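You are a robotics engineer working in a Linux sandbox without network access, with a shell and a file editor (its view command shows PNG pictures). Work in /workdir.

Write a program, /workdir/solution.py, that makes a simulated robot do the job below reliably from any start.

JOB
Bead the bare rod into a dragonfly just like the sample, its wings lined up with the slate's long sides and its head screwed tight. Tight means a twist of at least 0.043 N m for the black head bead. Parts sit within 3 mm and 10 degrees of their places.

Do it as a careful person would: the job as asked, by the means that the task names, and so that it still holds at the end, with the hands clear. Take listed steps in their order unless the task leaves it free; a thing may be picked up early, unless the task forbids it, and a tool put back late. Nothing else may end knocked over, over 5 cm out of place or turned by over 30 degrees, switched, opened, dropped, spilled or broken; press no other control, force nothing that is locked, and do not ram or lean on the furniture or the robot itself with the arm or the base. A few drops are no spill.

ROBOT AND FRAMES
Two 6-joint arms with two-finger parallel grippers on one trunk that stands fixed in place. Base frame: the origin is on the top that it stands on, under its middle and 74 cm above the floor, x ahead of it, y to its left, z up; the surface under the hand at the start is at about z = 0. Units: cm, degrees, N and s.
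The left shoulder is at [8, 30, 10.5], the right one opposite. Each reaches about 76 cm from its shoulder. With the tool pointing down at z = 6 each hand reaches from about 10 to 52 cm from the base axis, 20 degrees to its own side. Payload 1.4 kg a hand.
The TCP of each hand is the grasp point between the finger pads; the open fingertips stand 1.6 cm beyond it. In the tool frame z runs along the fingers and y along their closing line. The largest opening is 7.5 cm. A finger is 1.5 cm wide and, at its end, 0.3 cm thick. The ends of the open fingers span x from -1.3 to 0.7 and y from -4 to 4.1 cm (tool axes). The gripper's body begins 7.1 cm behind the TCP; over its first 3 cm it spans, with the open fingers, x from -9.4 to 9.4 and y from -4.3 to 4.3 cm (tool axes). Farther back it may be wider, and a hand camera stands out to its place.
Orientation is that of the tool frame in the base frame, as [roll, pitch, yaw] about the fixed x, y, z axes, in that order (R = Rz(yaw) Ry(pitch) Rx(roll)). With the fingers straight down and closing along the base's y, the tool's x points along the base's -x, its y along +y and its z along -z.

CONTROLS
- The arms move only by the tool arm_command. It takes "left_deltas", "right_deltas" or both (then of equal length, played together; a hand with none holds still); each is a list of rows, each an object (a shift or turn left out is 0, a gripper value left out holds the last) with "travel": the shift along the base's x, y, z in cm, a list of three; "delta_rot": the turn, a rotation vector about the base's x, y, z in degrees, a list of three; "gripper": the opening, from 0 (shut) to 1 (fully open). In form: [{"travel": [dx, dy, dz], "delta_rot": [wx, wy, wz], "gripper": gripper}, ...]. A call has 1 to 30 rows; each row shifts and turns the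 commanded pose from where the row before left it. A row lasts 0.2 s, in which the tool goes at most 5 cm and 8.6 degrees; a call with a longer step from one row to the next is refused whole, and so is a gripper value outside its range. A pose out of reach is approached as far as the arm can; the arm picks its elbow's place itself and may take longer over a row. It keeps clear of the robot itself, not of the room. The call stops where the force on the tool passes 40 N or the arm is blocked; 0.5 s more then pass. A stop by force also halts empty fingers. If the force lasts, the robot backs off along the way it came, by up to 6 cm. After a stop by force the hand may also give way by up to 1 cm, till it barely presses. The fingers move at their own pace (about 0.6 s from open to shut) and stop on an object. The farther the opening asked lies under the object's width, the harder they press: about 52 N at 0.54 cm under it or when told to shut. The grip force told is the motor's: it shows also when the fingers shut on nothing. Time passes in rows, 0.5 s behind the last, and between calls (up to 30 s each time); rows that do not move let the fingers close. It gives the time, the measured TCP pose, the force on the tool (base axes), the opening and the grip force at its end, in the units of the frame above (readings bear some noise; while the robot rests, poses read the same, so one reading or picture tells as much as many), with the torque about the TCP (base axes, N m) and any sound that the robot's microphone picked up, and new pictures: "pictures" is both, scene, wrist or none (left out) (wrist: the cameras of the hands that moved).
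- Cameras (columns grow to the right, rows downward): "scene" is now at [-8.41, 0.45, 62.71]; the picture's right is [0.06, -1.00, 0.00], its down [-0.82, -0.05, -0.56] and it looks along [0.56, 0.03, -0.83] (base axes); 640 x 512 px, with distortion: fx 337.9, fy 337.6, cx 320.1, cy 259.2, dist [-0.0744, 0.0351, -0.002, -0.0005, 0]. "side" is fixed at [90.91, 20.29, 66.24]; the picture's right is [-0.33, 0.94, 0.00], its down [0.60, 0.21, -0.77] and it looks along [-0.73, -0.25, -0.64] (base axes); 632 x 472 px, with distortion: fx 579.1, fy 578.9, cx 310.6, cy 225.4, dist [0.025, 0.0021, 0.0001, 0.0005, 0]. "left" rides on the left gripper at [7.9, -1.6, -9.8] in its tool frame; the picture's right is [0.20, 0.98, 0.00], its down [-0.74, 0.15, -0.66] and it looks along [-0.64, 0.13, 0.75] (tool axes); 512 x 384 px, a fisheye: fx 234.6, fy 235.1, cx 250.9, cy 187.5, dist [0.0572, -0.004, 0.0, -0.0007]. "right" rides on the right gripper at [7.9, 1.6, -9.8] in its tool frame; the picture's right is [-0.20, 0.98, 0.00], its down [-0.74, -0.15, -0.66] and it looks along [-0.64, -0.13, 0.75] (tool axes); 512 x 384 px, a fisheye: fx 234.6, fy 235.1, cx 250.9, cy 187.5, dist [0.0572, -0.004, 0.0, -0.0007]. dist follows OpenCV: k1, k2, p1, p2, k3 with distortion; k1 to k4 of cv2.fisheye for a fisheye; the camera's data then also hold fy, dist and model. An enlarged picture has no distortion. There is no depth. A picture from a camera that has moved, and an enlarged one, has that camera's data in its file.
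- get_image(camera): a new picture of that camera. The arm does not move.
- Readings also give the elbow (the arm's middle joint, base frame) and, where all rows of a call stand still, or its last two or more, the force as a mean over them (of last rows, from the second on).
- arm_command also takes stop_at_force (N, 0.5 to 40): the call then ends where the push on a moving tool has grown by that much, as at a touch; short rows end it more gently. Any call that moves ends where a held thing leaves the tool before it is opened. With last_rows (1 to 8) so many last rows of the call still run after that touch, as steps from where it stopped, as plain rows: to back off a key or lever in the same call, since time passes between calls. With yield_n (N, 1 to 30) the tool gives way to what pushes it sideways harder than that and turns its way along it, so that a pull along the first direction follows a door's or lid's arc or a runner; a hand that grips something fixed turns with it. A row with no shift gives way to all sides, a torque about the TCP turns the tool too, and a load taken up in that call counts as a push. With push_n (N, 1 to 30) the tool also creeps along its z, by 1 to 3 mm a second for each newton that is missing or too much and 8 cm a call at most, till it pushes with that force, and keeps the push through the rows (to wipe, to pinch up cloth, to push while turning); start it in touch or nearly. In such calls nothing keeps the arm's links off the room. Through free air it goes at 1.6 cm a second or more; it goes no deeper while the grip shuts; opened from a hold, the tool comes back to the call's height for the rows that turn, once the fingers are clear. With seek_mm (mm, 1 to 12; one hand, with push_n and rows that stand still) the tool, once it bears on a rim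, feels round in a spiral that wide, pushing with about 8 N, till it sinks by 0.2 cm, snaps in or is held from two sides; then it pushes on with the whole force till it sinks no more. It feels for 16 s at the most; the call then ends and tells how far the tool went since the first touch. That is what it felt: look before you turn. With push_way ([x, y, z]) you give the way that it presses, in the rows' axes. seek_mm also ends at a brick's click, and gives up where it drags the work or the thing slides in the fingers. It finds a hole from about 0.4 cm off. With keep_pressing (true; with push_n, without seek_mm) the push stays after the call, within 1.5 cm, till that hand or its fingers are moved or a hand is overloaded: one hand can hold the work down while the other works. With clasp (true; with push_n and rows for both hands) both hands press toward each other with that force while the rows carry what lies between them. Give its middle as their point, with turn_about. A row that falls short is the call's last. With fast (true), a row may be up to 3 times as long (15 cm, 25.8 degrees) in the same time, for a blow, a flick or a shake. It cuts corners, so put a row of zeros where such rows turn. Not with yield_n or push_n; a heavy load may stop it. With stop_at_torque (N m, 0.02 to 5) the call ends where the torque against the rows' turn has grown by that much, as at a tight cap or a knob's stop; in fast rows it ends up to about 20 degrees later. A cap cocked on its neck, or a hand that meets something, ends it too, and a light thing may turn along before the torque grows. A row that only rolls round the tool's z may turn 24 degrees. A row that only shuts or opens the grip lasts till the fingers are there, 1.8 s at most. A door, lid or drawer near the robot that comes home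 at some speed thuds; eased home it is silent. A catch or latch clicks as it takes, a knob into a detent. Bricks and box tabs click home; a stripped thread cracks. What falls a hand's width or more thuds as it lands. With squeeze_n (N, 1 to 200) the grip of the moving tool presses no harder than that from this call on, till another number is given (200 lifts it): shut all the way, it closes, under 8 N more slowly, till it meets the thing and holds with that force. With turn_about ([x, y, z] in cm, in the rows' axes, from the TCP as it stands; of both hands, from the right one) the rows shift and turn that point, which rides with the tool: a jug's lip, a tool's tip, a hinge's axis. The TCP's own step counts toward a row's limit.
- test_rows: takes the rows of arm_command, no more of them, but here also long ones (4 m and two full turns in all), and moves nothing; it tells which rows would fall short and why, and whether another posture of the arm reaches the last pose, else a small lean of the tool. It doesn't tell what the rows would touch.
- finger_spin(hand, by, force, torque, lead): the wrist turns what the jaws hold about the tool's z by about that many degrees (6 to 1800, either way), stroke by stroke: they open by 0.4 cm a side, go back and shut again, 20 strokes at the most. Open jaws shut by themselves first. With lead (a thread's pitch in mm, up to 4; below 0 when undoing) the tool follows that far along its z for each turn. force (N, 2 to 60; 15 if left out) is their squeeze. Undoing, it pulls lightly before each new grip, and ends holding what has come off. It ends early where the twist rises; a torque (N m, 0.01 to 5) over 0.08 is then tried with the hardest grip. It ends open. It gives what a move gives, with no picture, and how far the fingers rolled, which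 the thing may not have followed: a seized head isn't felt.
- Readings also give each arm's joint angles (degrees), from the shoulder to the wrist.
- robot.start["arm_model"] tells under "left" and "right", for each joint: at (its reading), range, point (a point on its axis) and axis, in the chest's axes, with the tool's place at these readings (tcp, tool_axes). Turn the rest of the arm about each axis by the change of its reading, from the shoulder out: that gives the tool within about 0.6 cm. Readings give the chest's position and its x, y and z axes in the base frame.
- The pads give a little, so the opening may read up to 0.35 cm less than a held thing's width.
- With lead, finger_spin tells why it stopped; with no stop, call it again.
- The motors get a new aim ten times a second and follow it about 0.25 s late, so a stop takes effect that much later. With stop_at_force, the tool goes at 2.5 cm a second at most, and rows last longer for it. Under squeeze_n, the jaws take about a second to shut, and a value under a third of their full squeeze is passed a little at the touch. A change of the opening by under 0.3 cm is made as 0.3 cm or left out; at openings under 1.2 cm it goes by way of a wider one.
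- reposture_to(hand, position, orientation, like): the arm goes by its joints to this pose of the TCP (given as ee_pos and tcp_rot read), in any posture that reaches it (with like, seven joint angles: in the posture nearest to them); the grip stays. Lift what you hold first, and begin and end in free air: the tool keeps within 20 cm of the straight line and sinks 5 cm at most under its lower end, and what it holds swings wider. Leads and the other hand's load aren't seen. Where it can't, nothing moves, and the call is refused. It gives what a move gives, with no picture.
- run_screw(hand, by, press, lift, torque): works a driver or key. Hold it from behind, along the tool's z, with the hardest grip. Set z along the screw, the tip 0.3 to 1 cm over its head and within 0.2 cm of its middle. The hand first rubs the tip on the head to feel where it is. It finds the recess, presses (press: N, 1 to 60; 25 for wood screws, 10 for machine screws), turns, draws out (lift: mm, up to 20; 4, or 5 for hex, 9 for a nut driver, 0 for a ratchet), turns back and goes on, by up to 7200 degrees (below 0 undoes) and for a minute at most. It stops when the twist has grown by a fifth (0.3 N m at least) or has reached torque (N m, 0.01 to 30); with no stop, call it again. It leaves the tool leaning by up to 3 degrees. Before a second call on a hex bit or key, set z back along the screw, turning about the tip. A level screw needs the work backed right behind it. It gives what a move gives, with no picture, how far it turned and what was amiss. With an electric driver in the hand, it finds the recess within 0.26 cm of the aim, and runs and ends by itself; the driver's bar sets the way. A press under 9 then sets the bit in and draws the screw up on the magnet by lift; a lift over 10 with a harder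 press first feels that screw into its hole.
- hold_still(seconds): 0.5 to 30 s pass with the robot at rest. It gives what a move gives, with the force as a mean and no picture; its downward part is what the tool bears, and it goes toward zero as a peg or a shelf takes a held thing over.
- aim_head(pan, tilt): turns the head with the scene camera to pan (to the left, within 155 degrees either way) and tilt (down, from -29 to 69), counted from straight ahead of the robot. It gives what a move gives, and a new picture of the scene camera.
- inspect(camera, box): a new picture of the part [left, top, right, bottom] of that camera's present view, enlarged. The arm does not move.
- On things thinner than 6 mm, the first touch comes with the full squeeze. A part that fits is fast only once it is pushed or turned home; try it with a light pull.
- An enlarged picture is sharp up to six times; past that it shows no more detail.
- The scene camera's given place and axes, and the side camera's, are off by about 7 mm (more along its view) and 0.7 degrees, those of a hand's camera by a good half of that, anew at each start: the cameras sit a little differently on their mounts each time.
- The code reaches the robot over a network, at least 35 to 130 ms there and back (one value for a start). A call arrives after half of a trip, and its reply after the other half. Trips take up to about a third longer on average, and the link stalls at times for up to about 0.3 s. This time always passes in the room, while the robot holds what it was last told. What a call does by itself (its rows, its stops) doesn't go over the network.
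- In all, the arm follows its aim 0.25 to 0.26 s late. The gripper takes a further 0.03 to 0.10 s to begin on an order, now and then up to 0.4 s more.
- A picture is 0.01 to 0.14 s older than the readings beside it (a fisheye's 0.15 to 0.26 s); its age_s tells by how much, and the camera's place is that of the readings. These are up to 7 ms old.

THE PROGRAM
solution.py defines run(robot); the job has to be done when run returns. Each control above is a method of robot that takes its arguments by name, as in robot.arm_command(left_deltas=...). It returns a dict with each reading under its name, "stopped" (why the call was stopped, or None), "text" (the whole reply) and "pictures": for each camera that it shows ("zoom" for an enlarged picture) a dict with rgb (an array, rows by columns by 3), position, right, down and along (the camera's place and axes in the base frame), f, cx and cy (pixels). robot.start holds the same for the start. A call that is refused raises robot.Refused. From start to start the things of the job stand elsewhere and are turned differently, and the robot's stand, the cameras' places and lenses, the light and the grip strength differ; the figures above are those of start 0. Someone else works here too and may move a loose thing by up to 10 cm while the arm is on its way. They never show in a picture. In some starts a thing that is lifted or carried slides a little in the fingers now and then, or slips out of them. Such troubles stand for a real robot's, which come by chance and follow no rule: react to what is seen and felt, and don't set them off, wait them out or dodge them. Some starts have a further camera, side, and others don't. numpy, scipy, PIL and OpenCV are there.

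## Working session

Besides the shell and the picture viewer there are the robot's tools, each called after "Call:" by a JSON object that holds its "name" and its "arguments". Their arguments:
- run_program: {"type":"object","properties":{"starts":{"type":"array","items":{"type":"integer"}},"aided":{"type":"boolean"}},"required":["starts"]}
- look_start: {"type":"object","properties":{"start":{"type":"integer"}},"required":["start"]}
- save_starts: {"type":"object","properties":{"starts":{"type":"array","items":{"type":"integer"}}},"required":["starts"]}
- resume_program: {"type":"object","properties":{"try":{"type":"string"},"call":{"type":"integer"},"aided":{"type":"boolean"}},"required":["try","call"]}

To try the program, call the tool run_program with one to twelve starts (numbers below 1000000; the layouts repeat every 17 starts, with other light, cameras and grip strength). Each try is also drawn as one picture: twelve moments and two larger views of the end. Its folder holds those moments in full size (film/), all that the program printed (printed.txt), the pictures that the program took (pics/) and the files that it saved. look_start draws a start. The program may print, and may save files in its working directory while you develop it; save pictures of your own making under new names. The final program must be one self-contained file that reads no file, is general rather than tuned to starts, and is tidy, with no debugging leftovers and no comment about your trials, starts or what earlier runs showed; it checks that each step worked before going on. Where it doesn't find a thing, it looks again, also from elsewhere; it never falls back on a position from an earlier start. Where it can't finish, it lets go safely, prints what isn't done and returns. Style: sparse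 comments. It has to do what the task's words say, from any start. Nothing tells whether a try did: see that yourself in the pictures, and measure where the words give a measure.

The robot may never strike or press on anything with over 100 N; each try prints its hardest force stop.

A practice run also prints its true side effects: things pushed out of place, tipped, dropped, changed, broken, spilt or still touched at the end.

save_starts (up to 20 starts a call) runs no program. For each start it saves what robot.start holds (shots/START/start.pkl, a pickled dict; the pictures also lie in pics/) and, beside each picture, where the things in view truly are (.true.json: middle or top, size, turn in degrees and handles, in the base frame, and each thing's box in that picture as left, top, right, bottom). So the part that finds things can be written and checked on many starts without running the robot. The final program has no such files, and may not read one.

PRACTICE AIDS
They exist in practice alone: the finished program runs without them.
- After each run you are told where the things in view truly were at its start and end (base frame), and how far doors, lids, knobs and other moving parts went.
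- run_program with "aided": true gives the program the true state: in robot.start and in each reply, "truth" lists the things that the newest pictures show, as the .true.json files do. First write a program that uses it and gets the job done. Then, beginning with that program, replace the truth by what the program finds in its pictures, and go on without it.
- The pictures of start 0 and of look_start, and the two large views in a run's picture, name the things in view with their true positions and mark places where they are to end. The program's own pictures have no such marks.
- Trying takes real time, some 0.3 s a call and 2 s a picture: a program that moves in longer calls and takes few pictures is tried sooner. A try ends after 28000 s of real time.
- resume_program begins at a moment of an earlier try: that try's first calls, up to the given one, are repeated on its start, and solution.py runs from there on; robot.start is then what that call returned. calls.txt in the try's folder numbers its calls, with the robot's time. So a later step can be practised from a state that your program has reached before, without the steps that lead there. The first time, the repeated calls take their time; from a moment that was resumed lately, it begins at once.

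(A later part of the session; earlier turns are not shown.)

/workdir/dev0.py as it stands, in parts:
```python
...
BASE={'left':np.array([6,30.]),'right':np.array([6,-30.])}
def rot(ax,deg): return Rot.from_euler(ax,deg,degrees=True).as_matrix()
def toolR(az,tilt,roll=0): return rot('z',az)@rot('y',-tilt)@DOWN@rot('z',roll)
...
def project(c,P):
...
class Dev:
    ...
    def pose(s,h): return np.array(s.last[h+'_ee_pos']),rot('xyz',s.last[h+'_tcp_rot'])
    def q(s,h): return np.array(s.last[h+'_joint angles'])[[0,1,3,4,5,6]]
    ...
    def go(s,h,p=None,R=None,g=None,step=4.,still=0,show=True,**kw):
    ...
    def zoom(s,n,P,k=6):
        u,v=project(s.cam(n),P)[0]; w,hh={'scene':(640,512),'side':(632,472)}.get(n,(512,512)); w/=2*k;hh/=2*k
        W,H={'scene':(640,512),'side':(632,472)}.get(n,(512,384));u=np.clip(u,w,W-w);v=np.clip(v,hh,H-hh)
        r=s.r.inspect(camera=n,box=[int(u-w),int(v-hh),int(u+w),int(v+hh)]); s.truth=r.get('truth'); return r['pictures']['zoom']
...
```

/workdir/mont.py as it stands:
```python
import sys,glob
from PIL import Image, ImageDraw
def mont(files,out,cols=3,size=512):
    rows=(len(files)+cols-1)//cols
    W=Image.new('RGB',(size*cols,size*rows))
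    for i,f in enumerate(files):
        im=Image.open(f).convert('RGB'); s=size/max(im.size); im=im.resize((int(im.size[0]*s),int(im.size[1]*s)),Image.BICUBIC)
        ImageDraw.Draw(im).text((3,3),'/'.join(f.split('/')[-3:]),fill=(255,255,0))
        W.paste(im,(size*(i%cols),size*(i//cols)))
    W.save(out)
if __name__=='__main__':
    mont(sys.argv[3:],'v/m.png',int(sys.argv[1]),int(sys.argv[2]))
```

View /workdir/v/m.png

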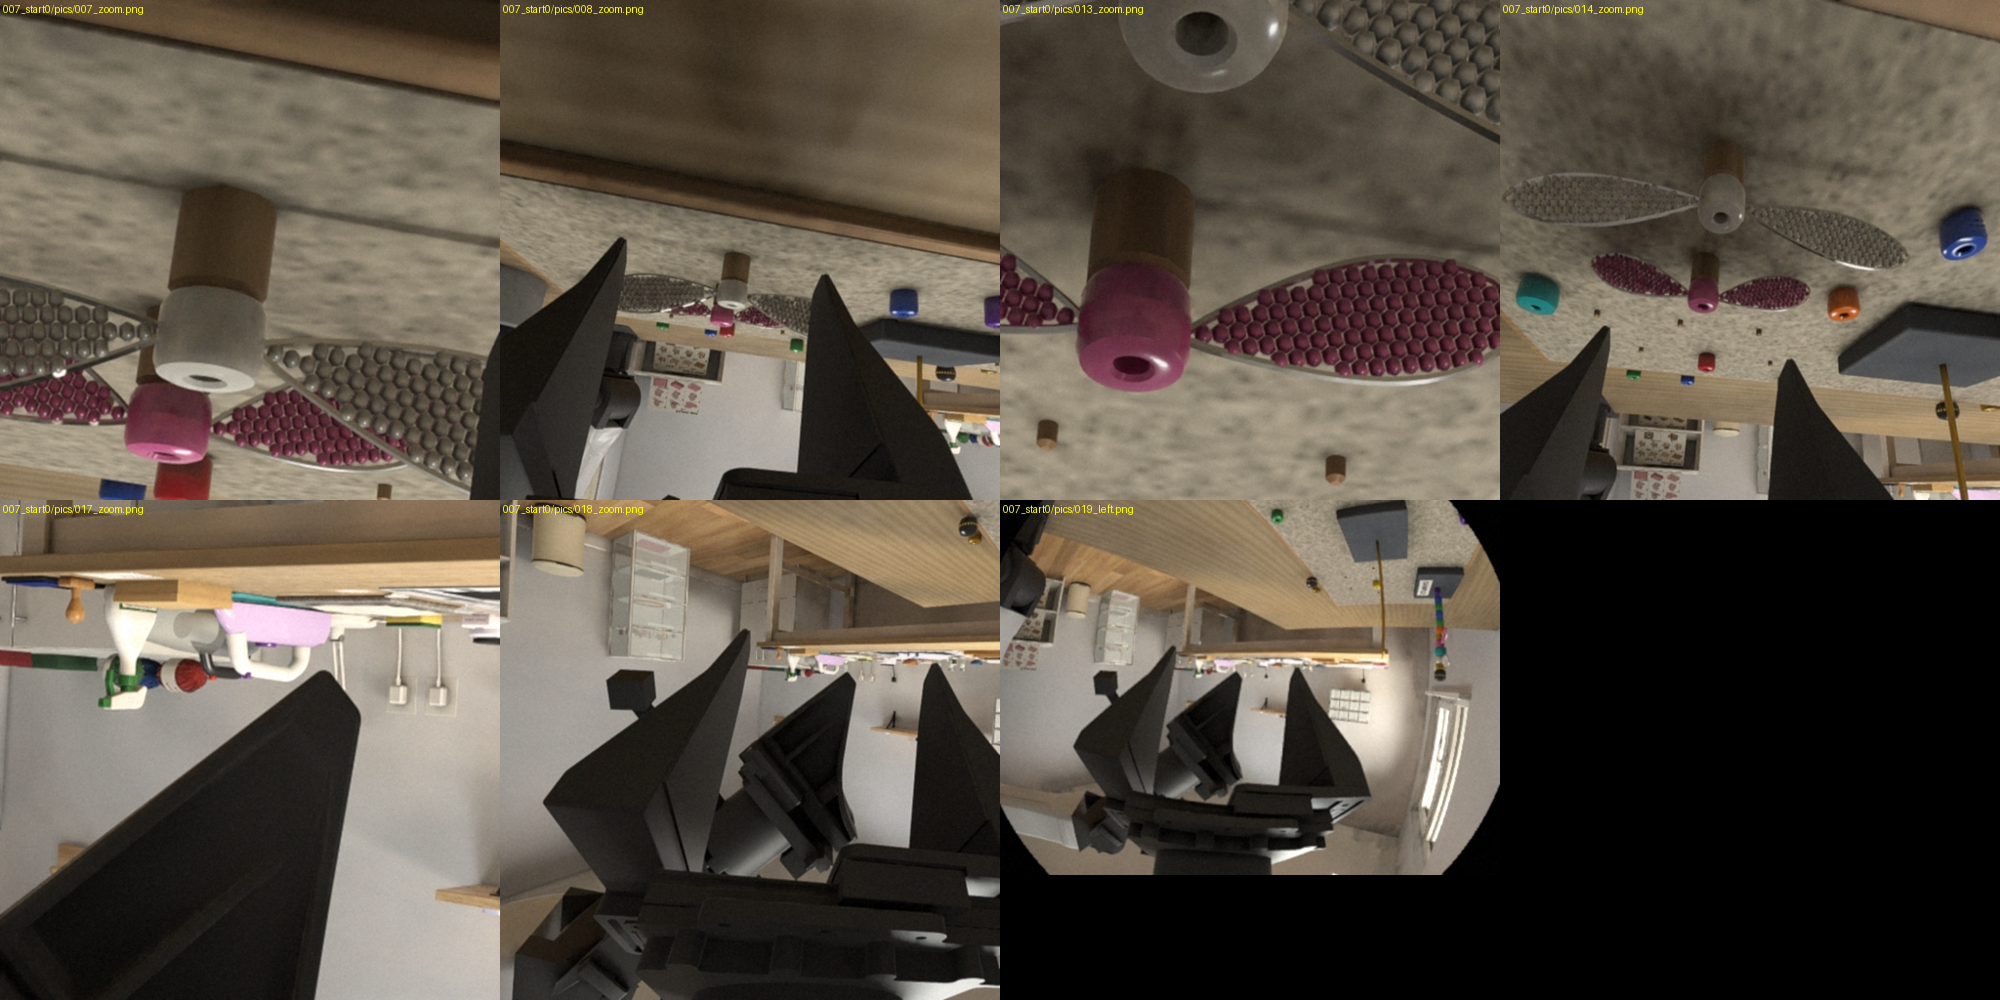

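```bash
cd /workdir; cat > an3.py <<'EOF'
import json,numpy as np,cv2
from dev0 import *
def load(f):
    c={k:(np.array(v) if isinstance(v,list) else v) for k,v in json.load(open(f+'.json')).items()};c['bgr']=cv2.imread(f+'.png');return c
p=np.array([30,-10,22])+[-0.02,-0.29,-0.1];R=Rot.from_rotvec([-0.86,1.45,-1.89],degrees=True).as_matrix()@toolR(50,50)
out=[]
for f,x0,x1,z0,z1,st in(('017_zoom',-4,4,-5,3,1),('018_zoom',-13,13,-22,4,2)):
    c=load('runs/007_start0/pics/'+f);n=900
    X,Z=np.meshgrid(np.linspace(x0,x1,n),np.linspace(z0,z1,n))
    uv=project(c,p+X.reshape(-1,1)*R[:,0]+Z.reshape(-1,1)*R[:,2]).astype(np.float32).reshape(n,n,2)
    im=cv2.remap(c['bgr'],uv[...,0],uv[...,1],cv2.INTER_CUBIC);im=(255*(im/255.)**.5).astype(np.uint8)
    for x in range(x0+(x0%st),x1+1,st):
        u=int((x-x0)/(x1-x0)*(n-1));cv2.line(im,(u,0),(u,n),(0,200,0) if x else (0,0,255));cv2.putText(im,str(x),(u,12),0,.4,(0,0,255))
    for z in range(z0,z1+1,st):
        u=int((z-z0)/(z1-z0)*(n-1));cv2.line(im,(0,u),(n,u),(0,200,0) if z else (0,0,255));cv2.putText(im,str(z),(0,u),0,.4,(0,0,255))
    out.append(im)
cv2.imwrite('v/a.png',np.hstack(out))
EOF
python3 an3.py
```

```text
(no output)
```

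View /workdir/v/a.png

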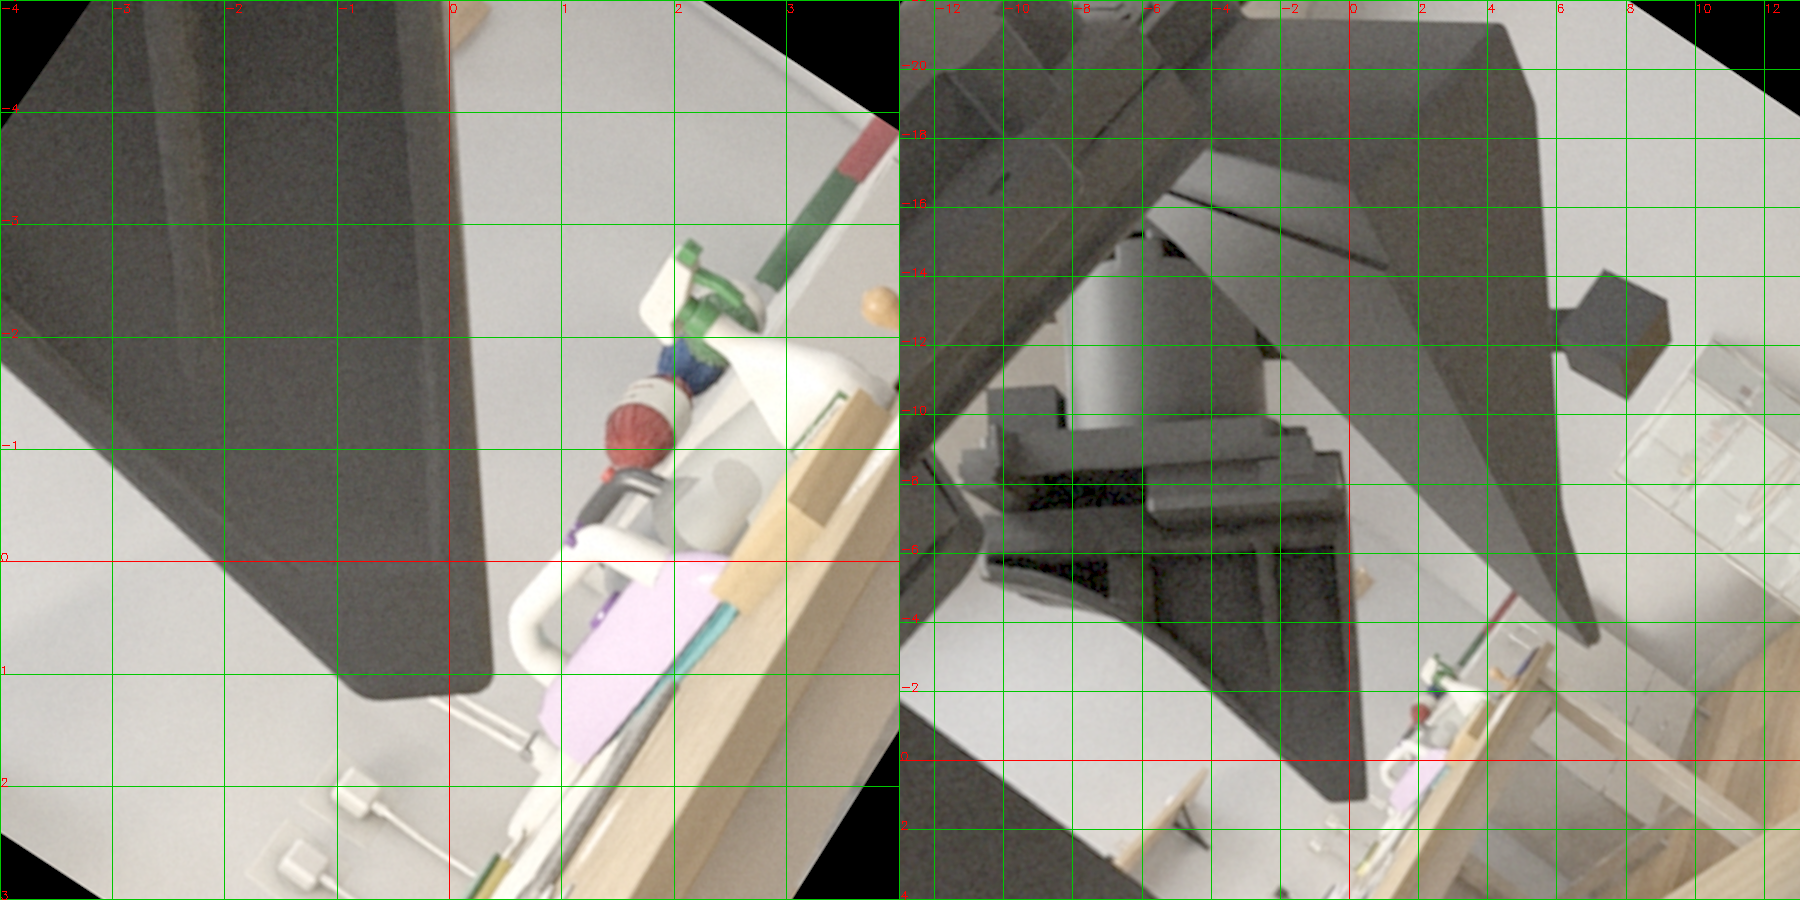

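```bash
cd /workdir; cat > an4.py <<'EOF'
import json,numpy as np,cv2
from dev0 import *
from scipy.optimize import least_squares
for cam in('right','left','scene'):
  print(cam)
  for s in range(17):
    d=pickle.load(open(f'shots/{s}/start.pkl','rb'));c=d['pictures'][cam];H,W=c['rgb'].shape[:2]
    T=[t for t in json.load(open(f'shots/{s}/pics/000_{cam}.true.json'))['things'] if t['name'].endswith('bead') and min(t['box'])>0 and t['box'][2]<W-1 and t['box'][3]<H-1]
    if len(T)<3: continue
    P=np.array([t['centre'] for t in T]);B=np.array([t['box'] for t in T],float);uv=(B[:,:2]+B[:,2:])/2
    def f(x):
        R=Rot.from_rotvec(x[3:],degrees=True).as_matrix();cc=dict(c,position=c['position']+x[:3],**{k:R@c[k] for k in('right','down','along')})
        return np.r_[(project(cc,P)-uv).ravel()/.6,x[:3]/1,x[3:]/3]
    r=least_squares(f,np.zeros(6))
    m=''
    if cam!='scene':
        R=rot('xyz',d[cam+'_tcp_rot']);m=R.T@(c['position']-d[cam+'_ee_pos']),R.T@c['along']
    print(s,len(T),r.x,round(np.std(r.fun[:-6]),2),c['f'],c['rgb'].shape,m)
EOF
python3 an4.py
```

```text
rightTraceback (most recent call last):
  File "/workdir/an4.py", line 8, in <module>
    T=[t for t in json.load(open(f'shots/{s}/pics/000_{cam}.true.json'))['things'] if t['name'].endswith('bead') and min(t['box'])>0 and t['box'][2]<W-1 and t['box'][3]<H-1]
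                                                                                                                         ~^^^^^^^
KeyError: 'box'
```

```bash
cd /workdir; sed -i "s/endswith('bead') and min/endswith('bead') and 'box' in t and min/" an4.py; python3 an4.py
```

```text
right
0 3 [-0.14  0.32 -0.1   0.69 -0.13  0.1 ] 0.07 234.6 (384, 512, 3) (array([ 7.87,  1.6 , -9.79]), array([-0.64, -0.13,  0.75]))
1 6 [ 0.01  0.1   0.02  0.21 -2.92  0.28] 0.46 234.6 (384, 512, 3) (array([ 8.03,  1.67, -9.66]), array([-0.64, -0.13,  0.75]))
2 7 [-0.52  0.4   0.23  0.91 -1.51 -2.97] 0.41 234.6 (384, 512, 3) (array([ 7.89,  1.64, -9.79]), array([-0.64, -0.13,  0.76]))
3 4 [ 0.06  0.22 -0.62 -0.63 -3.23 -1.14] 0.39 234.6 (384, 512, 3) (array([ 7.83,  1.62, -9.78]), array([-0.64, -0.14,  0.75]))
4 5 [-0.14  0.07 -0.12 -1.25 -0.18  1.03] 0.41 234.6 (384, 512, 3) (array([ 7.86,  1.6 , -9.78]), array([-0.64, -0.13,  0.75]))
5 4 [-0.38 -0.26 -0.12 -1.44 -0.48  2.32] 0.25 234.6 (384, 512, 3) (array([ 7.89,  1.57, -9.78]), array([-0.64, -0.13,  0.75]))
6 5 [-0.17  0.4  -0.46  1.12  0.02 -3.47] 0.24 234.6 (384, 512, 3) (array([ 7.86,  1.64, -9.76]), array([-0.64, -0.13,  0.75]))
7 5 [ 0.05  0.01 -0.12  0.74 -2.27 -2.27] 0.25 234.6 (384, 512, 3) (array([ 7.85,  1.61, -9.79]), array([-0.64, -0.13,  0.75]))
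8 5 [ 0.58  0.46  0.27  2.03  1.98 -1.75] 0.17 234.6 (384, 512, 3) (array([ 7.85,  1.61, -9.79]), array([-0.64, -0.13,  0.75]))
9 4 [ 0.05 -0.13 -0.   -0.75 -0.32  0.06] 0.1 234.6 (384, 512, 3) (array([ 7.87,  1.66, -9.76]), array([-0.64, -0.13,  0.75]))
10 4 [ 0.02  0.14  0.02 -2.15  0.93 -1.27] 0.15 234.6 (384, 512, 3) (array([ 7.9 ,  1.67, -9.8 ]), array([-0.64, -0.13,  0.75]))
11 4 [ 0.01  0.61 -0.18  2.07 -0.69 -2.78] 0.19 234.6 (384, 512, 3) (array([ 7.85,  1.63, -9.79]), array([-0.64, -0.13,  0.75]))
12 5 [ 0.7  -0.45  0.25  0.78  4.35  0.78] 0.51 234.6 (384, 512, 3) (array([ 7.86,  1.63, -9.82]), array([-0.64, -0.13,  0.75]))
13 5 [ 0.17 -0.14 -0.13 -0.7   0.13  0.43] 0.42 234.6 (384, 512, 3) (array([ 7.88,  1.65, -9.77]), array([-0.64, -0.13,  0.75]))
14 3 [-0.16 -0.26 -0.19 -0.8  -3.16  0.57] 0.14 234.6 (384, 512, 3) (array([ 7.89,  1.61, -9.78]), array([-0.64, -0.13,  0.75]))
15 4 [ 0.25 -0.21  0.59 -2.2   4.27  3.02] 0.34 234.6 (384, 512, 3) (array([ 7.85,  1.64, -9.78]), array([-0.64, -0.13,  0.75]))
16 7 [-1.25 -0.13  0.08  1.45 -2.66  1.27] 0.5 234.6 (384, 512, 3) (array([ 7.87,  1.66, -9.79]), array([-0.64, -0.13,  0.75]))
left
0 3 [-0.78  0.57  0.1   3.75 -0.7  -3.65] 0.2 234.6 (384, 512, 3) (array([ 7.84, -1.69, -9.86]), array([-0.64,  0.13,  0.75]))
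1 4 [ 0.12 -0.35  0.06  0.28 -2.6   1.61] 0.39 234.6 (384, 512, 3) (array([ 7.91, -1.65, -9.84]), array([-0.64,  0.13,  0.75]))
2 4 [ 0.49 -0.24  0.02 -1.51  1.23  0.52] 0.29 234.6 (384, 512, 3) (array([ 7.89, -1.67, -9.82]), array([-0.64,  0.13,  0.76]))
3 6 [-0.43 -0.23 -0.15 -0.13 -0.99  1.65] 0.31 234.6 (384, 512, 3) (array([ 7.83, -1.69, -9.84]), array([-0.64,  0.13,  0.75]))
4 4 [ 0.76 -0.24  0.01 -0.23  1.69  1.45] 0.25 234.6 (384, 512, 3) (array([ 7.87, -1.69, -9.84]), array([-0.64,  0.14,  0.75]))
6 6 [-0.22  0.25  0.61  0.62  1.49 -2.08] 0.42 234.6 (384, 512, 3) (array([ 7.84, -1.68, -9.85]), array([-0.64,  0.13,  0.76]))
7 6 [-0.07  0.26  0.91  1.52  3.14 -6.13] 0.26 234.6 (384, 512, 3) (array([ 7.83, -1.65, -9.8 ]), array([-0.64,  0.13,  0.75]))
8 5 [-0.05 -0.47  0.39  1.81  2.37 -1.46] 0.41 234.6 (384, 512, 3) (array([ 7.81, -1.64, -9.85]), array([-0.64,  0.13,  0.75]))
9 5 [ 0.53 -0.63 -0.54  0.39 -0.04  3.73] 0.29 234.6 (384, 512, 3) (array([ 7.93, -1.57, -9.84]), array([-0.64,  0.13,  0.75]))
10 4 [-0.04  0.14  0.04 -1.64 -0.9   0.7 ] 0.1 234.6 (384, 512, 3) (array([ 7.88, -1.6 , -9.82]), array([-0.64,  0.13,  0.75]))
11 5 [ 0.13  0.43 -0.28  0.49  0.29 -0.04] 0.59 234.6 (384, 512, 3) (array([ 7.89, -1.69, -9.82]), array([-0.64,  0.13,  0.75]))
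12 4 [ 0.04  0.01  0.26  2.67  3.26 -1.39] 0.38 234.6 (384, 512, 3) (array([ 7.79, -1.64, -9.82]), array([-0.64,  0.13,  0.75]))
13 4 [ 0.3   0.53 -0.3  -0.08  1.96 -4.14] 0.22 234.6 (384, 512, 3) (array([ 7.82, -1.67, -9.83]), array([-0.64,  0.13,  0.75]))
14 3 [-0.02  0.53 -0.19 -0.94 -3.06 -2.93] 0.12 234.6 (384, 512, 3) (array([ 7.84, -1.68, -9.84]), array([-0.64,  0.13,  0.75]))
15 6 [-0.19 -0.29  0.66 -0.7   1.83  3.03] 0.32 234.6 (384, 512, 3) (array([ 7.84, -1.6 , -9.81]), array([-0.64,  0.13,  0.75]))
16 6 [-0.18 -0.11  0.2  -0.04  1.81 -2.71] 0.27 234.6 (384, 512, 3) (array([ 7.91, -1.62, -9.82]), array([-0.64,  0.13,  0.75]))
scene
0 11 [ 0.08 -0.39  0.24 -0.53 -1.1  -0.26] 0.39 337.9 (512, 640, 3) 
1 11 [ 0.62  0.17 -0.81 -0.3   1.09  0.09] 0.36 308.9 (512, 640, 3) 
2 11 [-0.16  0.17  0.57  0.59  0.74  0.79] 0.38 271.7 (512, 640, 3) 
3 11 [-0.11  0.09  0.79 -0.95  0.28  0.26] 0.43 285.6 (512, 640, 3) 
4 11 [ 0.58 -0.14 -0.15 -0.46 -0.14 -0.05] 0.37 283.1 (512, 640, 3) 
5 10 [ 0.25  0.33  0.03  0.71 -0.32  0.05] 0.37 332.0 (512, 640, 3) 
6 11 [ 0.83  0.43 -1.05  0.17  0.34 -0.19] 0.33 288.8 (512, 640, 3) 
7 11 [ 0.4   0.02  0.16  0.3  -0.19 -0.19] 0.29 336.8 (512, 640, 3) 
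8 11 [-0.29  0.29 -0.13  0.16  0.13 -0.4 ] 0.36 325.5 (512, 640, 3) 
9 11 [ 1.   -0.34 -0.18  0.77 -0.97  0.19] 0.47 265.4 (512, 640, 3) 
10 11 [ 0.71  0.37 -0.89 -0.2  -0.14 -0.23] 0.39 284.3 (512, 640, 3) 
11 11 [ 0.61 -0.15 -0.12  0.03 -0.14  0.29] 0.36 271.6 (512, 640, 3) 
12 11 [-0.45  0.13  0.29  0.55  0.28  0.7 ] 0.37 339.9 (512, 640, 3) 
13 11 [-0.51 -0.41  0.21  0.16 -0.    0.43] 0.41 279.6 (512, 640, 3) 
14 11 [-0.1   0.15 -0.53  0.31 -0.23  0.65] 0.34 286.7 (512, 640, 3) 
15 9 [-0.22  0.06  0.06 -1.03 -0.62 -0.13] 0.52 254.3 (512, 640, 3) 
16 11 [-0.01 -0.13  0.25  0.09 -0.52 -0.06] 0.5 308.6 (512, 640, 3) 
```

```bash
cd /workdir; cat > solution.py <<'EOF'
import sys,os; sys.path.insert(0,'/workdir')
from dev0 import *
def run(robot):
    d=Dev(robot); t0=time.time(); out=[]; pics={}
    for h in BASE:
        p,R=d.pose(h)
        pics[h]=[(d.zoom(h,p+R@[0.7,y,1.2],6),p,R,d.last[h+'_width']) for y in(-3.75,3.75)]
    def shot(h):
        r=robot.get_image(camera=h);out.append((h,d.pose(h),d.q(h),r['pictures'][h],r['truth']))
    for h,s in(('right',-1),('left',1)):
        for x,y,z,az,tilt in((30,27,10,40,10),(28,27,8,70,25),(32,28,7,40,42),(22,22,22,20,25),(22,5,24,50,30),(20,0,24,0,40),(36,5,24,40,35),(40,-4,24,40,42),(48,5,25,30,60),(30,28,24,0,50)):
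            d.go(h,[x,s*y,z],toolR(-s*az,tilt),show=False);shot(h)
        d.go(h,[20,s*33,22],toolR(s*10,45),show=False)
    r=robot.aim_head(pan=0,tilt=55);d.cams['scene']=r['pictures']['scene'];pics['scene']=r['pictures']['scene'];pics['truth']=r['truth']
    y=6.5 if [t for t in r['truth'] if 'board' in t['name']][0]['centre'][1]>0 else -6.5
    pics['tiles']=[d.zoom('scene',[x,y,0],k) for x,k in((18,2.4),(40,3),(64,3.8))]
    pickle.dump((out,pics,robot.start['arm_model']),open('out.pkl','wb'))
    print(time.time()-t0)
EOF
head -c 600 runs/003_start0/printed.txt
```

```text
[{'name': 'slate rod stand', 'centre': [37.5, 5.5, 9.5], 'size': [11.0, 8.0, 17.0], 'yaw': 0.0, 'tilt': 0, 'foot_top_z': [1.0, 18.0]}, {'name': 'purple bead', 'centre': [34.8, 16.5, 1.8], 'size': [1.3, 1.3, 1.6], 'yaw': -140.0, 'tilt': 0, 'foot_top_z': [1.0, 2.6]}, {'name': 'blue bead', 'centre': [30.2, 15.1, 1.7], 'size': [1.5, 1.5, 1.4], 'yaw': 86.0, 'tilt': 0, 'foot_top_z': [1.0, 2.4]}, {'name': 'green bead', 'centre': [15.2, -8.9, 0.7], 'size': [1.5, 1.5, 1.4], 'yaw': 28.0, 'tilt': 0, 'foot_top_z': [0.0, 1.4]}, {'name': 'blue bead', 'centre': [20.8, -9.1, 0.7], 'size': [1.5, 1.5, 1.4], 'ya
```

Call:
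{"name": "run_program", "arguments": {"starts": [7,11,15], "aided": true}}

```text
start 7: the program ran to its end; ended at 42 s after 50 calls; force stops 0; side effects: none; picture: runs/008_start7/film.png
truly, at the start (base frame, cm): slate rod stand middle [37.6, 5.3, 9.5], turned -1.0 degrees; purple bead middle [50.1, 7.2, 1.8], turned 61.0 degrees; blue bead middle [41.1, 18.4, 1.7], turned 90.0 degrees; green bead middle [39.4, -6.8, 1.7], turned -68.0 degrees; blue bead middle [18.3, -4.8, 1.7], turned -59.0 degrees; green bead middle [52.4, 0.2, 1.7], turned -84.0 degrees; orange bead middle [30.2, 11.8, 1.7], turned -165.0 degrees; gold spacer bead middle [46.0, 7.0, 1.5], turned 23.0 degrees; pink wing pair middle [33.8, 19.9, 1.7], turned -52.0 degrees; large teal bead middle [10.2, 1.3, 1.8], turned 133.0 degrees; white wing pair middle [20.8, 16.1, 3.5], turned -1.0 degrees; gold spacer bead middle [39.7, -1.9, 1.5], turned 20.0 degrees; black head bead middle [66.6, 7.6, 2.0], turned -153.0 degrees; sample dragonfly middle [54.3, 14.9, 10.2], turned -1.0 degrees; cream bead board middle [37.6, 6.3, 1.5], turned -1.0 degrees; yellow bead middle [54.0, 3.4, 1.7], turned -1.0 degrees
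truly, at the end (base frame, cm): slate rod stand middle [37.6, 5.3, 9.5], turned -1.0 degrees; purple bead middle [50.1, 7.2, 1.8], turned 61.0 degrees; blue bead middle [41.1, 18.4, 1.7], turned 90.0 degrees; green bead middle [39.4, -6.8, 1.7], turned -68.0 degrees; blue bead middle [18.3, -4.8, 1.7], turned -59.0 degrees; green bead middle [52.4, 0.2, 1.7], turned -84.0 degrees; orange bead middle [30.2, 11.8, 1.7], turned -165.0 degrees; gold spacer bead middle [46.0, 7.0, 1.5], turned 23.0 degrees; pink wing pair middle [33.8, 19.9, 1.7], turned -52.0 degrees; large teal bead middle [10.2, 1.3, 1.8], turned 133.0 degrees; white wing pair middle [20.8, 16.1, 3.5], turned -1.0 degrees; gold spacer bead middle [39.7, -1.9, 1.5], turned 20.0 degrees; black head bead middle [66.6, 7.6, 2.0], turned -153.0 degrees; cream bead board middle [37.6, 6.3, 1.5], turned -1.0 degrees; red bead middle [21.9, -1.4, 1.7], turned -1.0 degrees; sample dragonfly middle [54.3, 14.9, 10.2], turned -1.0 degrees
146.007422208786

start 11: the program ran to its end; ended at 38 s after 50 calls; force stops 0; side effects: none; picture: runs/008_start11/film.png
truly, at the start (base frame, cm): slate rod stand middle [43.2, 4.9, 9.5], turned 2.0 degrees; purple bead middle [62.1, 8.0, 1.8], turned -154.0 degrees; blue bead middle [46.7, 17.1, 1.7], turned 39.0 degrees; green bead middle [14.2, 11.3, 1.7], turned -71.0 degrees; blue bead middle [23.2, -8.7, 1.7], turned -174.0 degrees; green bead middle [41.8, -13.4, 0.7], turned -179.0 degrees; orange bead middle [36.8, 12.4, 1.7], turned -146.0 degrees; gold spacer bead middle [21.0, 23.0, 0.5], turned -115.0 degrees; pink wing pair middle [38.8, 21.2, 1.7], turned -144.0 degrees; large teal bead middle [52.9, -2.0, 1.8], turned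 -174.0 degrees; white wing pair middle [25.9, 14.8, 3.5], turned 2.0 degrees; gold spacer bead middle [32.6, -8.1, 1.5], turned -129.0 degrees; black head bead middle [64.2, -10.1, 1.0], turned 10.0 degrees; sample dragonfly middle [59.4, 15.4, 10.2], turned 2.0 degrees; cream bead board middle [43.1, 5.9, 1.5], turned 2.0 degrees; red bead middle [27.9, -2.6, 1.7], turned 2.0 degrees
truly, at the end (base frame, cm): slate rod stand middle [43.2, 4.9, 9.5], turned 2.0 degrees; purple bead middle [62.1, 8.0, 1.8], turned -154.0 degrees; blue bead middle [46.7, 17.1, 1.7], turned 39.0 degrees; green bead middle [14.2, 11.3, 1.7], turned -71.0 degrees; blue bead middle [23.2, -8.7, 1.7], turned -174.0 degrees; green bead middle [41.8, -13.4, 0.7], turned -179.0 degrees; orange bead middle [36.8, 12.4, 1.7], turned -146.0 degrees; gold spacer bead middle [21.0, 23.0, 0.5], turned -115.0 degrees; pink wing pair middle [38.8, 21.2, 1.7], turned -144.0 degrees; large teal bead middle [52.9, -2.0, 1.8], turned -174.0 degrees; white wing pair middle [25.9, 14.8, 3.5], turned 2.0 degrees; gold spacer bead middle [32.6, -8.1, 1.5], turned -129.0 degrees; black head bead middle [64.2, -10.1, 1.0], turned 10.0 degrees; red bead middle [27.9, -2.6, 1.7], turned 2.0 degrees; cream bead board middle [43.1, 5.9, 1.5], turned 2.0 degrees
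140.82590246200562

start 15: the program ran to its end; ended at 40 s after 50 calls; force stops 0; side effects: none; picture: runs/008_start15/film.png
truly, at the start (base frame, cm): slate rod stand middle [37.5, 5.5, 9.5], turned 0.0 degrees; purple bead middle [45.9, 8.8, 1.8], turned -9.0 degrees; blue bead middle [41.3, 19.7, 1.7], turned 14.0 degrees; green bead middle [18.5, -1.2, 1.7], turned -66.0 degrees; blue bead middle [26.6, -9.7, 0.7], turned 91.0 degrees; green bead middle [56.6, -9.4, 0.7], turned 75.0 degrees; orange bead middle [42.3, 14.7, 1.7], turned 94.0 degrees; gold spacer bead middle [36.6, 21.9, 0.8], turned 179.0 degrees; pink wing pair middle [18.8, 21.3, 1.2], turned -179.0 degrees; large teal bead middle [15.0, -6.8, 1.8], turned 138.0 degrees; white wing pair middle [20.5, 16.0, 3.5], turned 0.0 degrees; gold spacer bead middle [66.3, 4.6, 1.5], turned 175.0 degrees; black head bead middle [34.5, -14.9, 1.0], turned -68.0 degrees; sample dragonfly middle [54.0, 15.5, 10.2], turned 0.0 degrees; cream bead board middle [37.5, 6.5, 1.5], turned 0.0 degrees; yellow bead middle [54.0, 4.0, 1.7], turned 0.0 degrees
truly, at the end (base frame, cm): slate rod stand middle [37.5, 5.5, 9.5], turned 0.0 degrees; purple bead middle [45.9, 8.8, 1.8], turned -9.0 degrees; blue bead middle [41.3, 19.7, 1.7], turned 14.0 degrees; green bead middle [18.5, -1.2, 1.7], turned -66.0 degrees; blue bead middle [26.6, -9.7, 0.7], turned 91.0 degrees; green bead middle [56.6, -9.4, 0.7], turned 75.0 degrees; orange bead middle [42.3, 14.7, 1.7], turned 94.0 degrees; gold spacer bead middle [36.6, 21.9, 0.8], turned 179.0 degrees; pink wing pair middle [18.8, 21.3, 1.2], turned -179.0 degrees; large teal bead middle [15.0, -6.8, 1.8], turned 138.0 degrees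; white wing pair middle [20.5, 16.0, 3.5], turned 0.0 degrees; gold spacer bead middle [66.3, 4.6, 1.5], turned 175.0 degrees; black head bead middle [34.5, -14.9, 1.0], turned -68.0 degrees; red bead middle [22.0, -1.5, 1.7], turned 0.0 degrees; cream bead board middle [37.5, 6.5, 1.5], turned 0.0 degrees; sample dragonfly middle [54.0, 15.5, 10.2], turned 0.0 degrees
144.14130783081055
```

```bash
cd /workdir; cat > an5.py <<'EOF'
import json,numpy as np,cv2
from dev0 import *
from kin0 import K
from scipy.optimize import least_squares
np.set_printoptions(precision=2)
for s in(7,11,15):
  out,pics,am=pickle.load(open(f'runs/008_start{s}/out.pkl','rb'))
  for hand in BASE:
    obs=[]
    for h,(p,R),q,c,truth in out:
        if h!=hand: continue
        T=[t for t in truth if t['name'].endswith('bead') and 'box' in t]
        if s==7 and not obs and hand=='left': print(truth[1])
        for t in T:
            if isinstance(t['box'],dict): t['box']=t['box'][h]
        T=[t for t in T if min(t['box'])>0 and t['box'][2]<511 and t['box'][3]<383]
        if len(T)<1: continue
        P=np.array([t['centre'] for t in T]);B=np.array([t['box'] for t in T],float);uv=(B[:,:2]+B[:,2:])/2
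        obs.append((p,R,q,c,P,uv))
    print(s,hand,[len(o[4]) for o in obs])
EOF
python3 an5.py 2>&1 | tail -8; python3 mont.py 3 640 $(ls runs/008_start11/pics/*zoom.png | tail -3) $(ls runs/008_start15/pics/*zoom.png | tail -3)
```

```text
{'name': 'purple bead', 'centre': [50.1, 7.2, 1.8], 'size': [1.3, 1.3, 1.6], 'yaw': 61.0, 'tilt': 0, 'foot_top_z': [1.0, 2.6]}
{'name': 'purple bead', 'centre': [50.1, 7.2, 1.8], 'size': [1.3, 1.3, 1.6], 'yaw': 61.0, 'tilt': 0, 'foot_top_z': [1.0, 2.6]}
7 left []
7 right []
11 left []
11 right []
15 left []
15 right []
```

View /workdir/v/m.png

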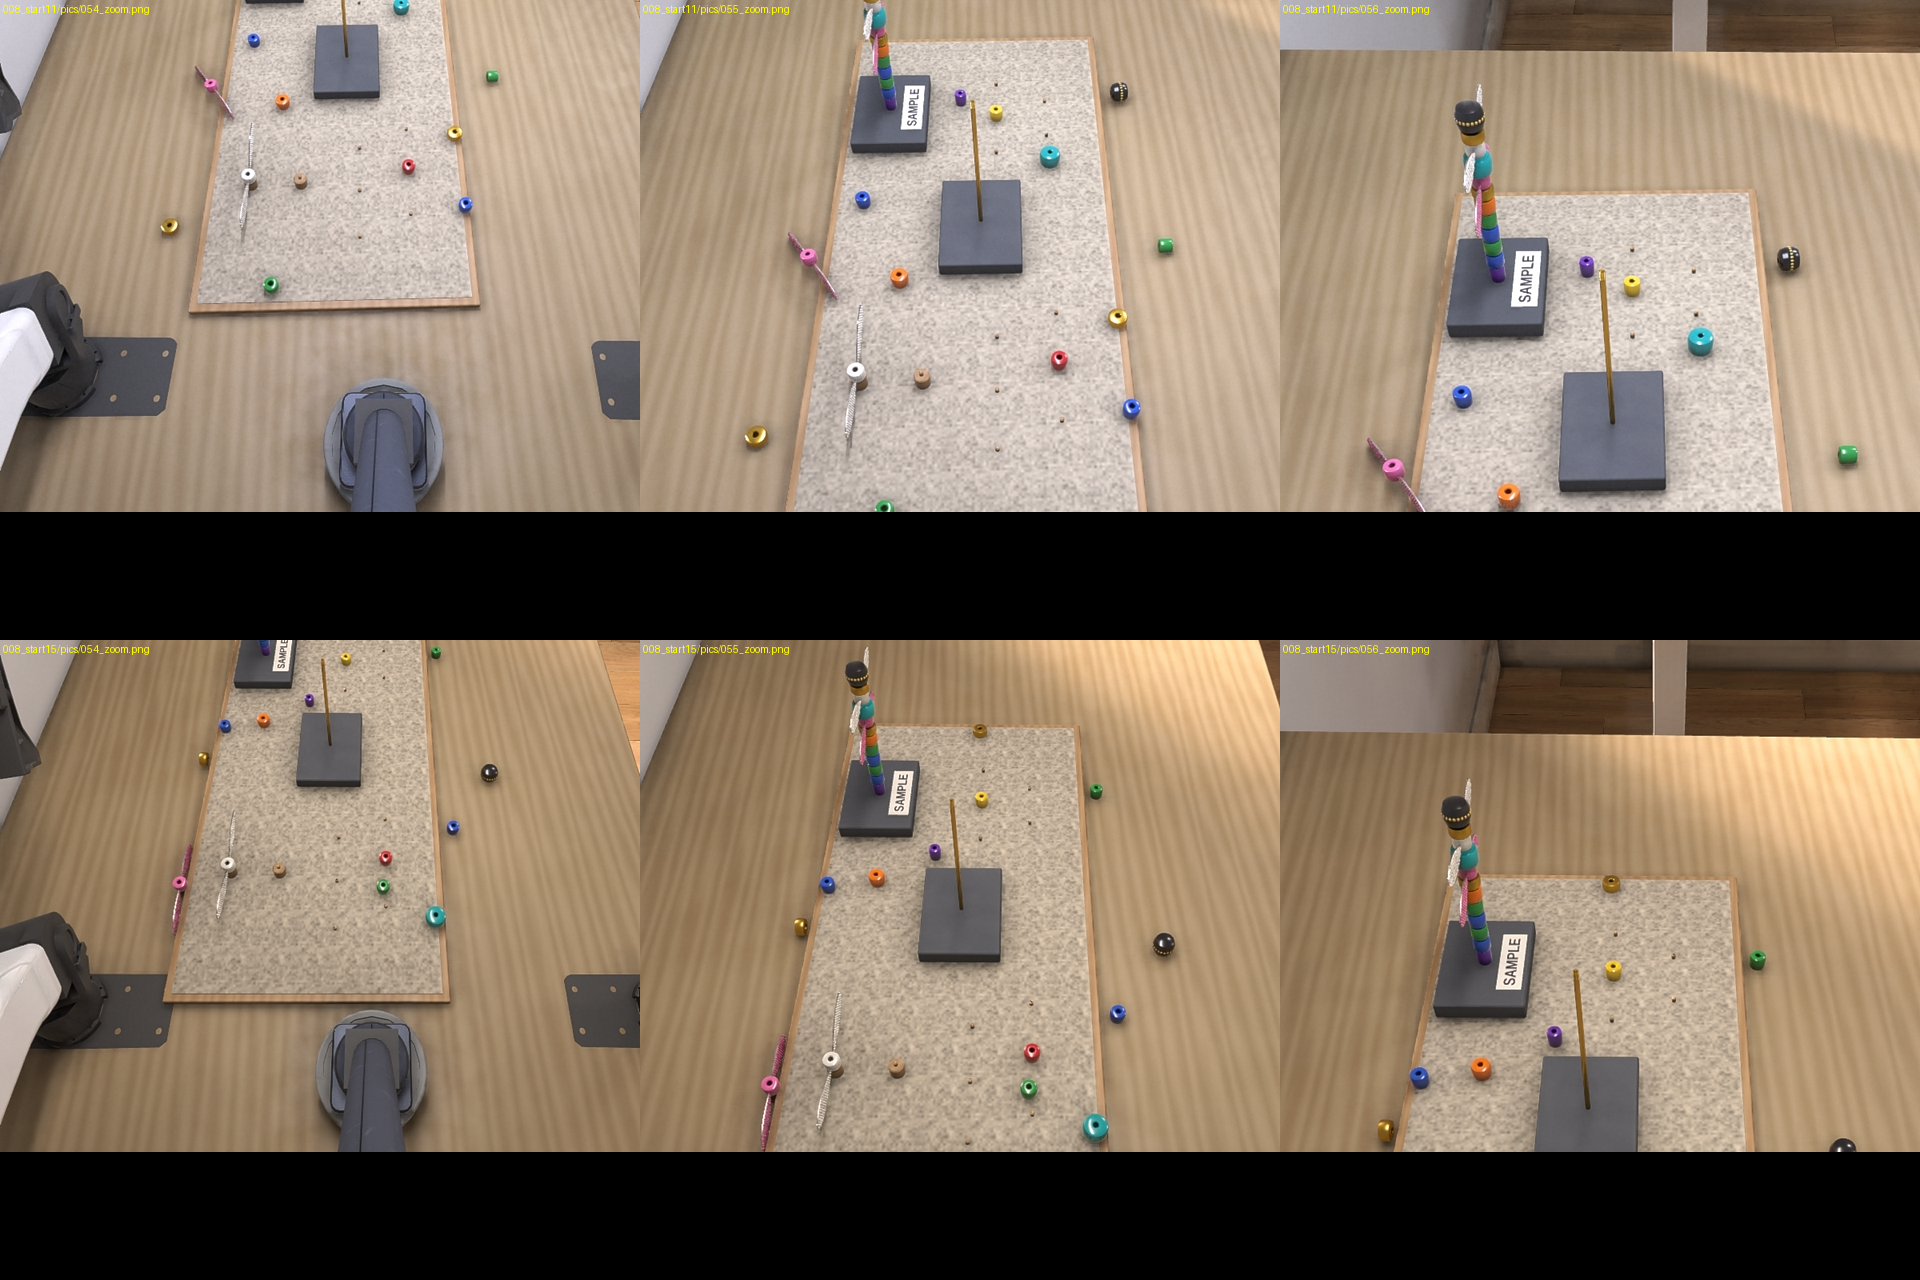

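```bash
cd /workdir; cat > an6.py <<'EOF'
import json,numpy as np,cv2,collections
from dev0 import *
np.set_printoptions(precision=2)
S=collections.defaultdict(list)
for s in range(17):
  d=pickle.load(open(f'shots/{s}/start.pkl','rb'));line=''
  for cam in('scene','right','left','side'):
    c=d['pictures'][cam];im=c['rgb'].astype(np.float32);H,W=im.shape[:2]
    T=json.load(open(f'shots/{s}/pics/000_{cam}.true.json'))['things']
    b=[t for t in T if 'board' in t['name']][0]
    g=np.array([[x,y,1] for x in np.arange(-25,25) for y in np.arange(-11,12)])+[b['centre'][0],b['centre'][1],0]
    uv=project(c,g).astype(int);ok=(uv>=0).all(1)&(uv[:,0]<W)&(uv[:,1]<H);px=im[uv[ok,1],uv[ok,0]];px=px[px.sum(1)>np.percentile(px.sum(1),40)];felt=np.median(px,0)
    line+=f' {cam} {felt[1]:.0f} {felt[0]/felt[1]:.2f} {felt[2]/felt[1]:.2f}'
    for t in T:
        if t['name'].endswith('bead') and 'box' in t:
            l,tp,r,bt=t['box']
            if r-l<7 or bt-tp<7 or l<=0 or tp<=0 or r>=W-1: continue
            Y,X=np.mgrid[:H,:W];m=((X-(l+r-1)/2)/(r-l))**2+((Y-(tp+bt-1)/2)/(bt-tp))**2<.33**2
            p=im[m]/felt*np.array([1.05,1,.87],np.float32)*.6
            hsv=cv2.cvtColor(p[None],cv2.COLOR_RGB2HSV)[0];hsv[:,0]=(hsv[:,0]+20)%360-20
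            S[t['name']].append(np.median(hsv,0))
  print(s,line)
for k,v in S.items():
    v=np.array(v);print(k,len(v),[np.percentile(v[:,i],[3,15,50,85,97]).round(2).tolist() for i in range(3)])
EOF
python3 an6.py
```

```text
0  scene 141 1.13 0.85 right 193 1.05 0.89 left 143 1.08 0.86 side 155 0.99 0.90
1  scene 173 0.98 0.92 right 171 1.07 0.89 left 164 1.08 0.89 side 176 1.03 0.90
2  scene 200 1.11 0.83 right 203 1.02 0.92 left 211 1.03 0.88 side 207 1.02 0.88
3  scene 159 1.03 0.89 right 149 1.08 0.87 left 136 1.06 0.88 side 152 1.09 0.86
4  scene 152 1.05 0.93 right 147 1.07 0.90 left 144 1.07 0.91 side 146 1.05 0.92
5  scene 150 1.06 0.87 right 153 1.12 0.83 left 143 1.13 0.83 side 141 1.10 0.84
6  scene 148 1.06 0.86 right 144 1.06 0.86 left 162 1.03 0.86 side 147 1.07 0.86
7  scene 147 1.05 0.93 right 140 1.06 0.94 left 152 1.06 0.93 side 108 1.06 0.93
8  scene 149 1.11 0.84 right 177 1.10 0.86 left 168 1.11 0.85 side 141 1.04 0.88
9  scene 159 1.09 0.89 right 170 1.07 0.91 left 148 1.05 0.93 side 147 1.08 0.91
10  scene 178 1.07 0.87 right 169 1.04 0.89 left 165 1.04 0.89 side 157 1.09 0.87
11  scene 202 1.05 0.96 right 208 1.04 0.94 left 162 1.07 0.92 side 205 0.97 0.97
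12  scene 169 1.08 0.86 right 162 1.10 0.85 left 167 1.06 0.88 side 163 1.14 0.83
13  scene 159 1.05 0.92 right 171 1.05 0.93 left 182 1.07 0.93 side 148 1.07 0.91
14  scene 178 1.07 0.88 right 182 1.03 0.91 left 187 1.05 0.89 side 168 0.97 0.92
15  scene 169 1.11 0.88 right 226 1.03 0.91 left 175 1.06 0.89 side 171 1.11 0.89
16  scene 175 1.07 0.89 right 147 1.12 0.86 left 156 1.11 0.86 side 171 1.04 0.91
purple bead 43 [[267.81, 268.88, 271.17, 276.46, 280.77], [0.32, 0.38, 0.43, 0.47, 0.5], [0.25, 0.29, 0.34, 0.42, 0.46]]
blue bead 67 [[223.36, 223.95, 225.06, 226.18, 227.01], [0.36, 0.44, 0.55, 0.62, 0.64], [0.32, 0.38, 0.51, 0.57, 0.61]]
green bead 77 [[111.9, 115.74, 121.06, 125.57, 127.31], [0.31, 0.35, 0.45, 0.5, 0.54], [0.28, 0.31, 0.42, 0.52, 0.58]]
orange bead 40 [[22.66, 23.14, 23.75, 24.73, 26.01], [0.57, 0.63, 0.7, 0.74, 0.78], [0.47, 0.55, 0.66, 0.74, 0.75]]
gold spacer bead 83 [[40.14, 41.8, 44.16, 47.3, 51.16], [0.34, 0.51, 0.62, 0.69, 0.75], [0.41, 0.44, 0.59, 0.74, 0.88]]
large teal bead 44 [[170.81, 174.48, 176.42, 177.66, 178.61], [0.36, 0.4, 0.53, 0.6, 0.7], [0.35, 0.38, 0.53, 0.63, 0.66]]
black head bead 53 [[34.47, 36.9, 40.3, 61.64, 108.89], [0.03, 0.05, 0.15, 0.29, 0.37], [0.16, 0.17, 0.2, 0.22, 0.24]]
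yellow bead 43 [[45.15, 45.75, 46.61, 48.44, 49.52], [0.56, 0.61, 0.68, 0.73, 0.74], [0.47, 0.49, 0.53, 0.75, 0.78]]
red bead 6 [[-0.05, 0.64, 1.6, 4.0, 4.06], [0.45, 0.48, 0.51, 0.57, 0.58], [0.47, 0.49, 0.53, 0.6, 0.62]]
```

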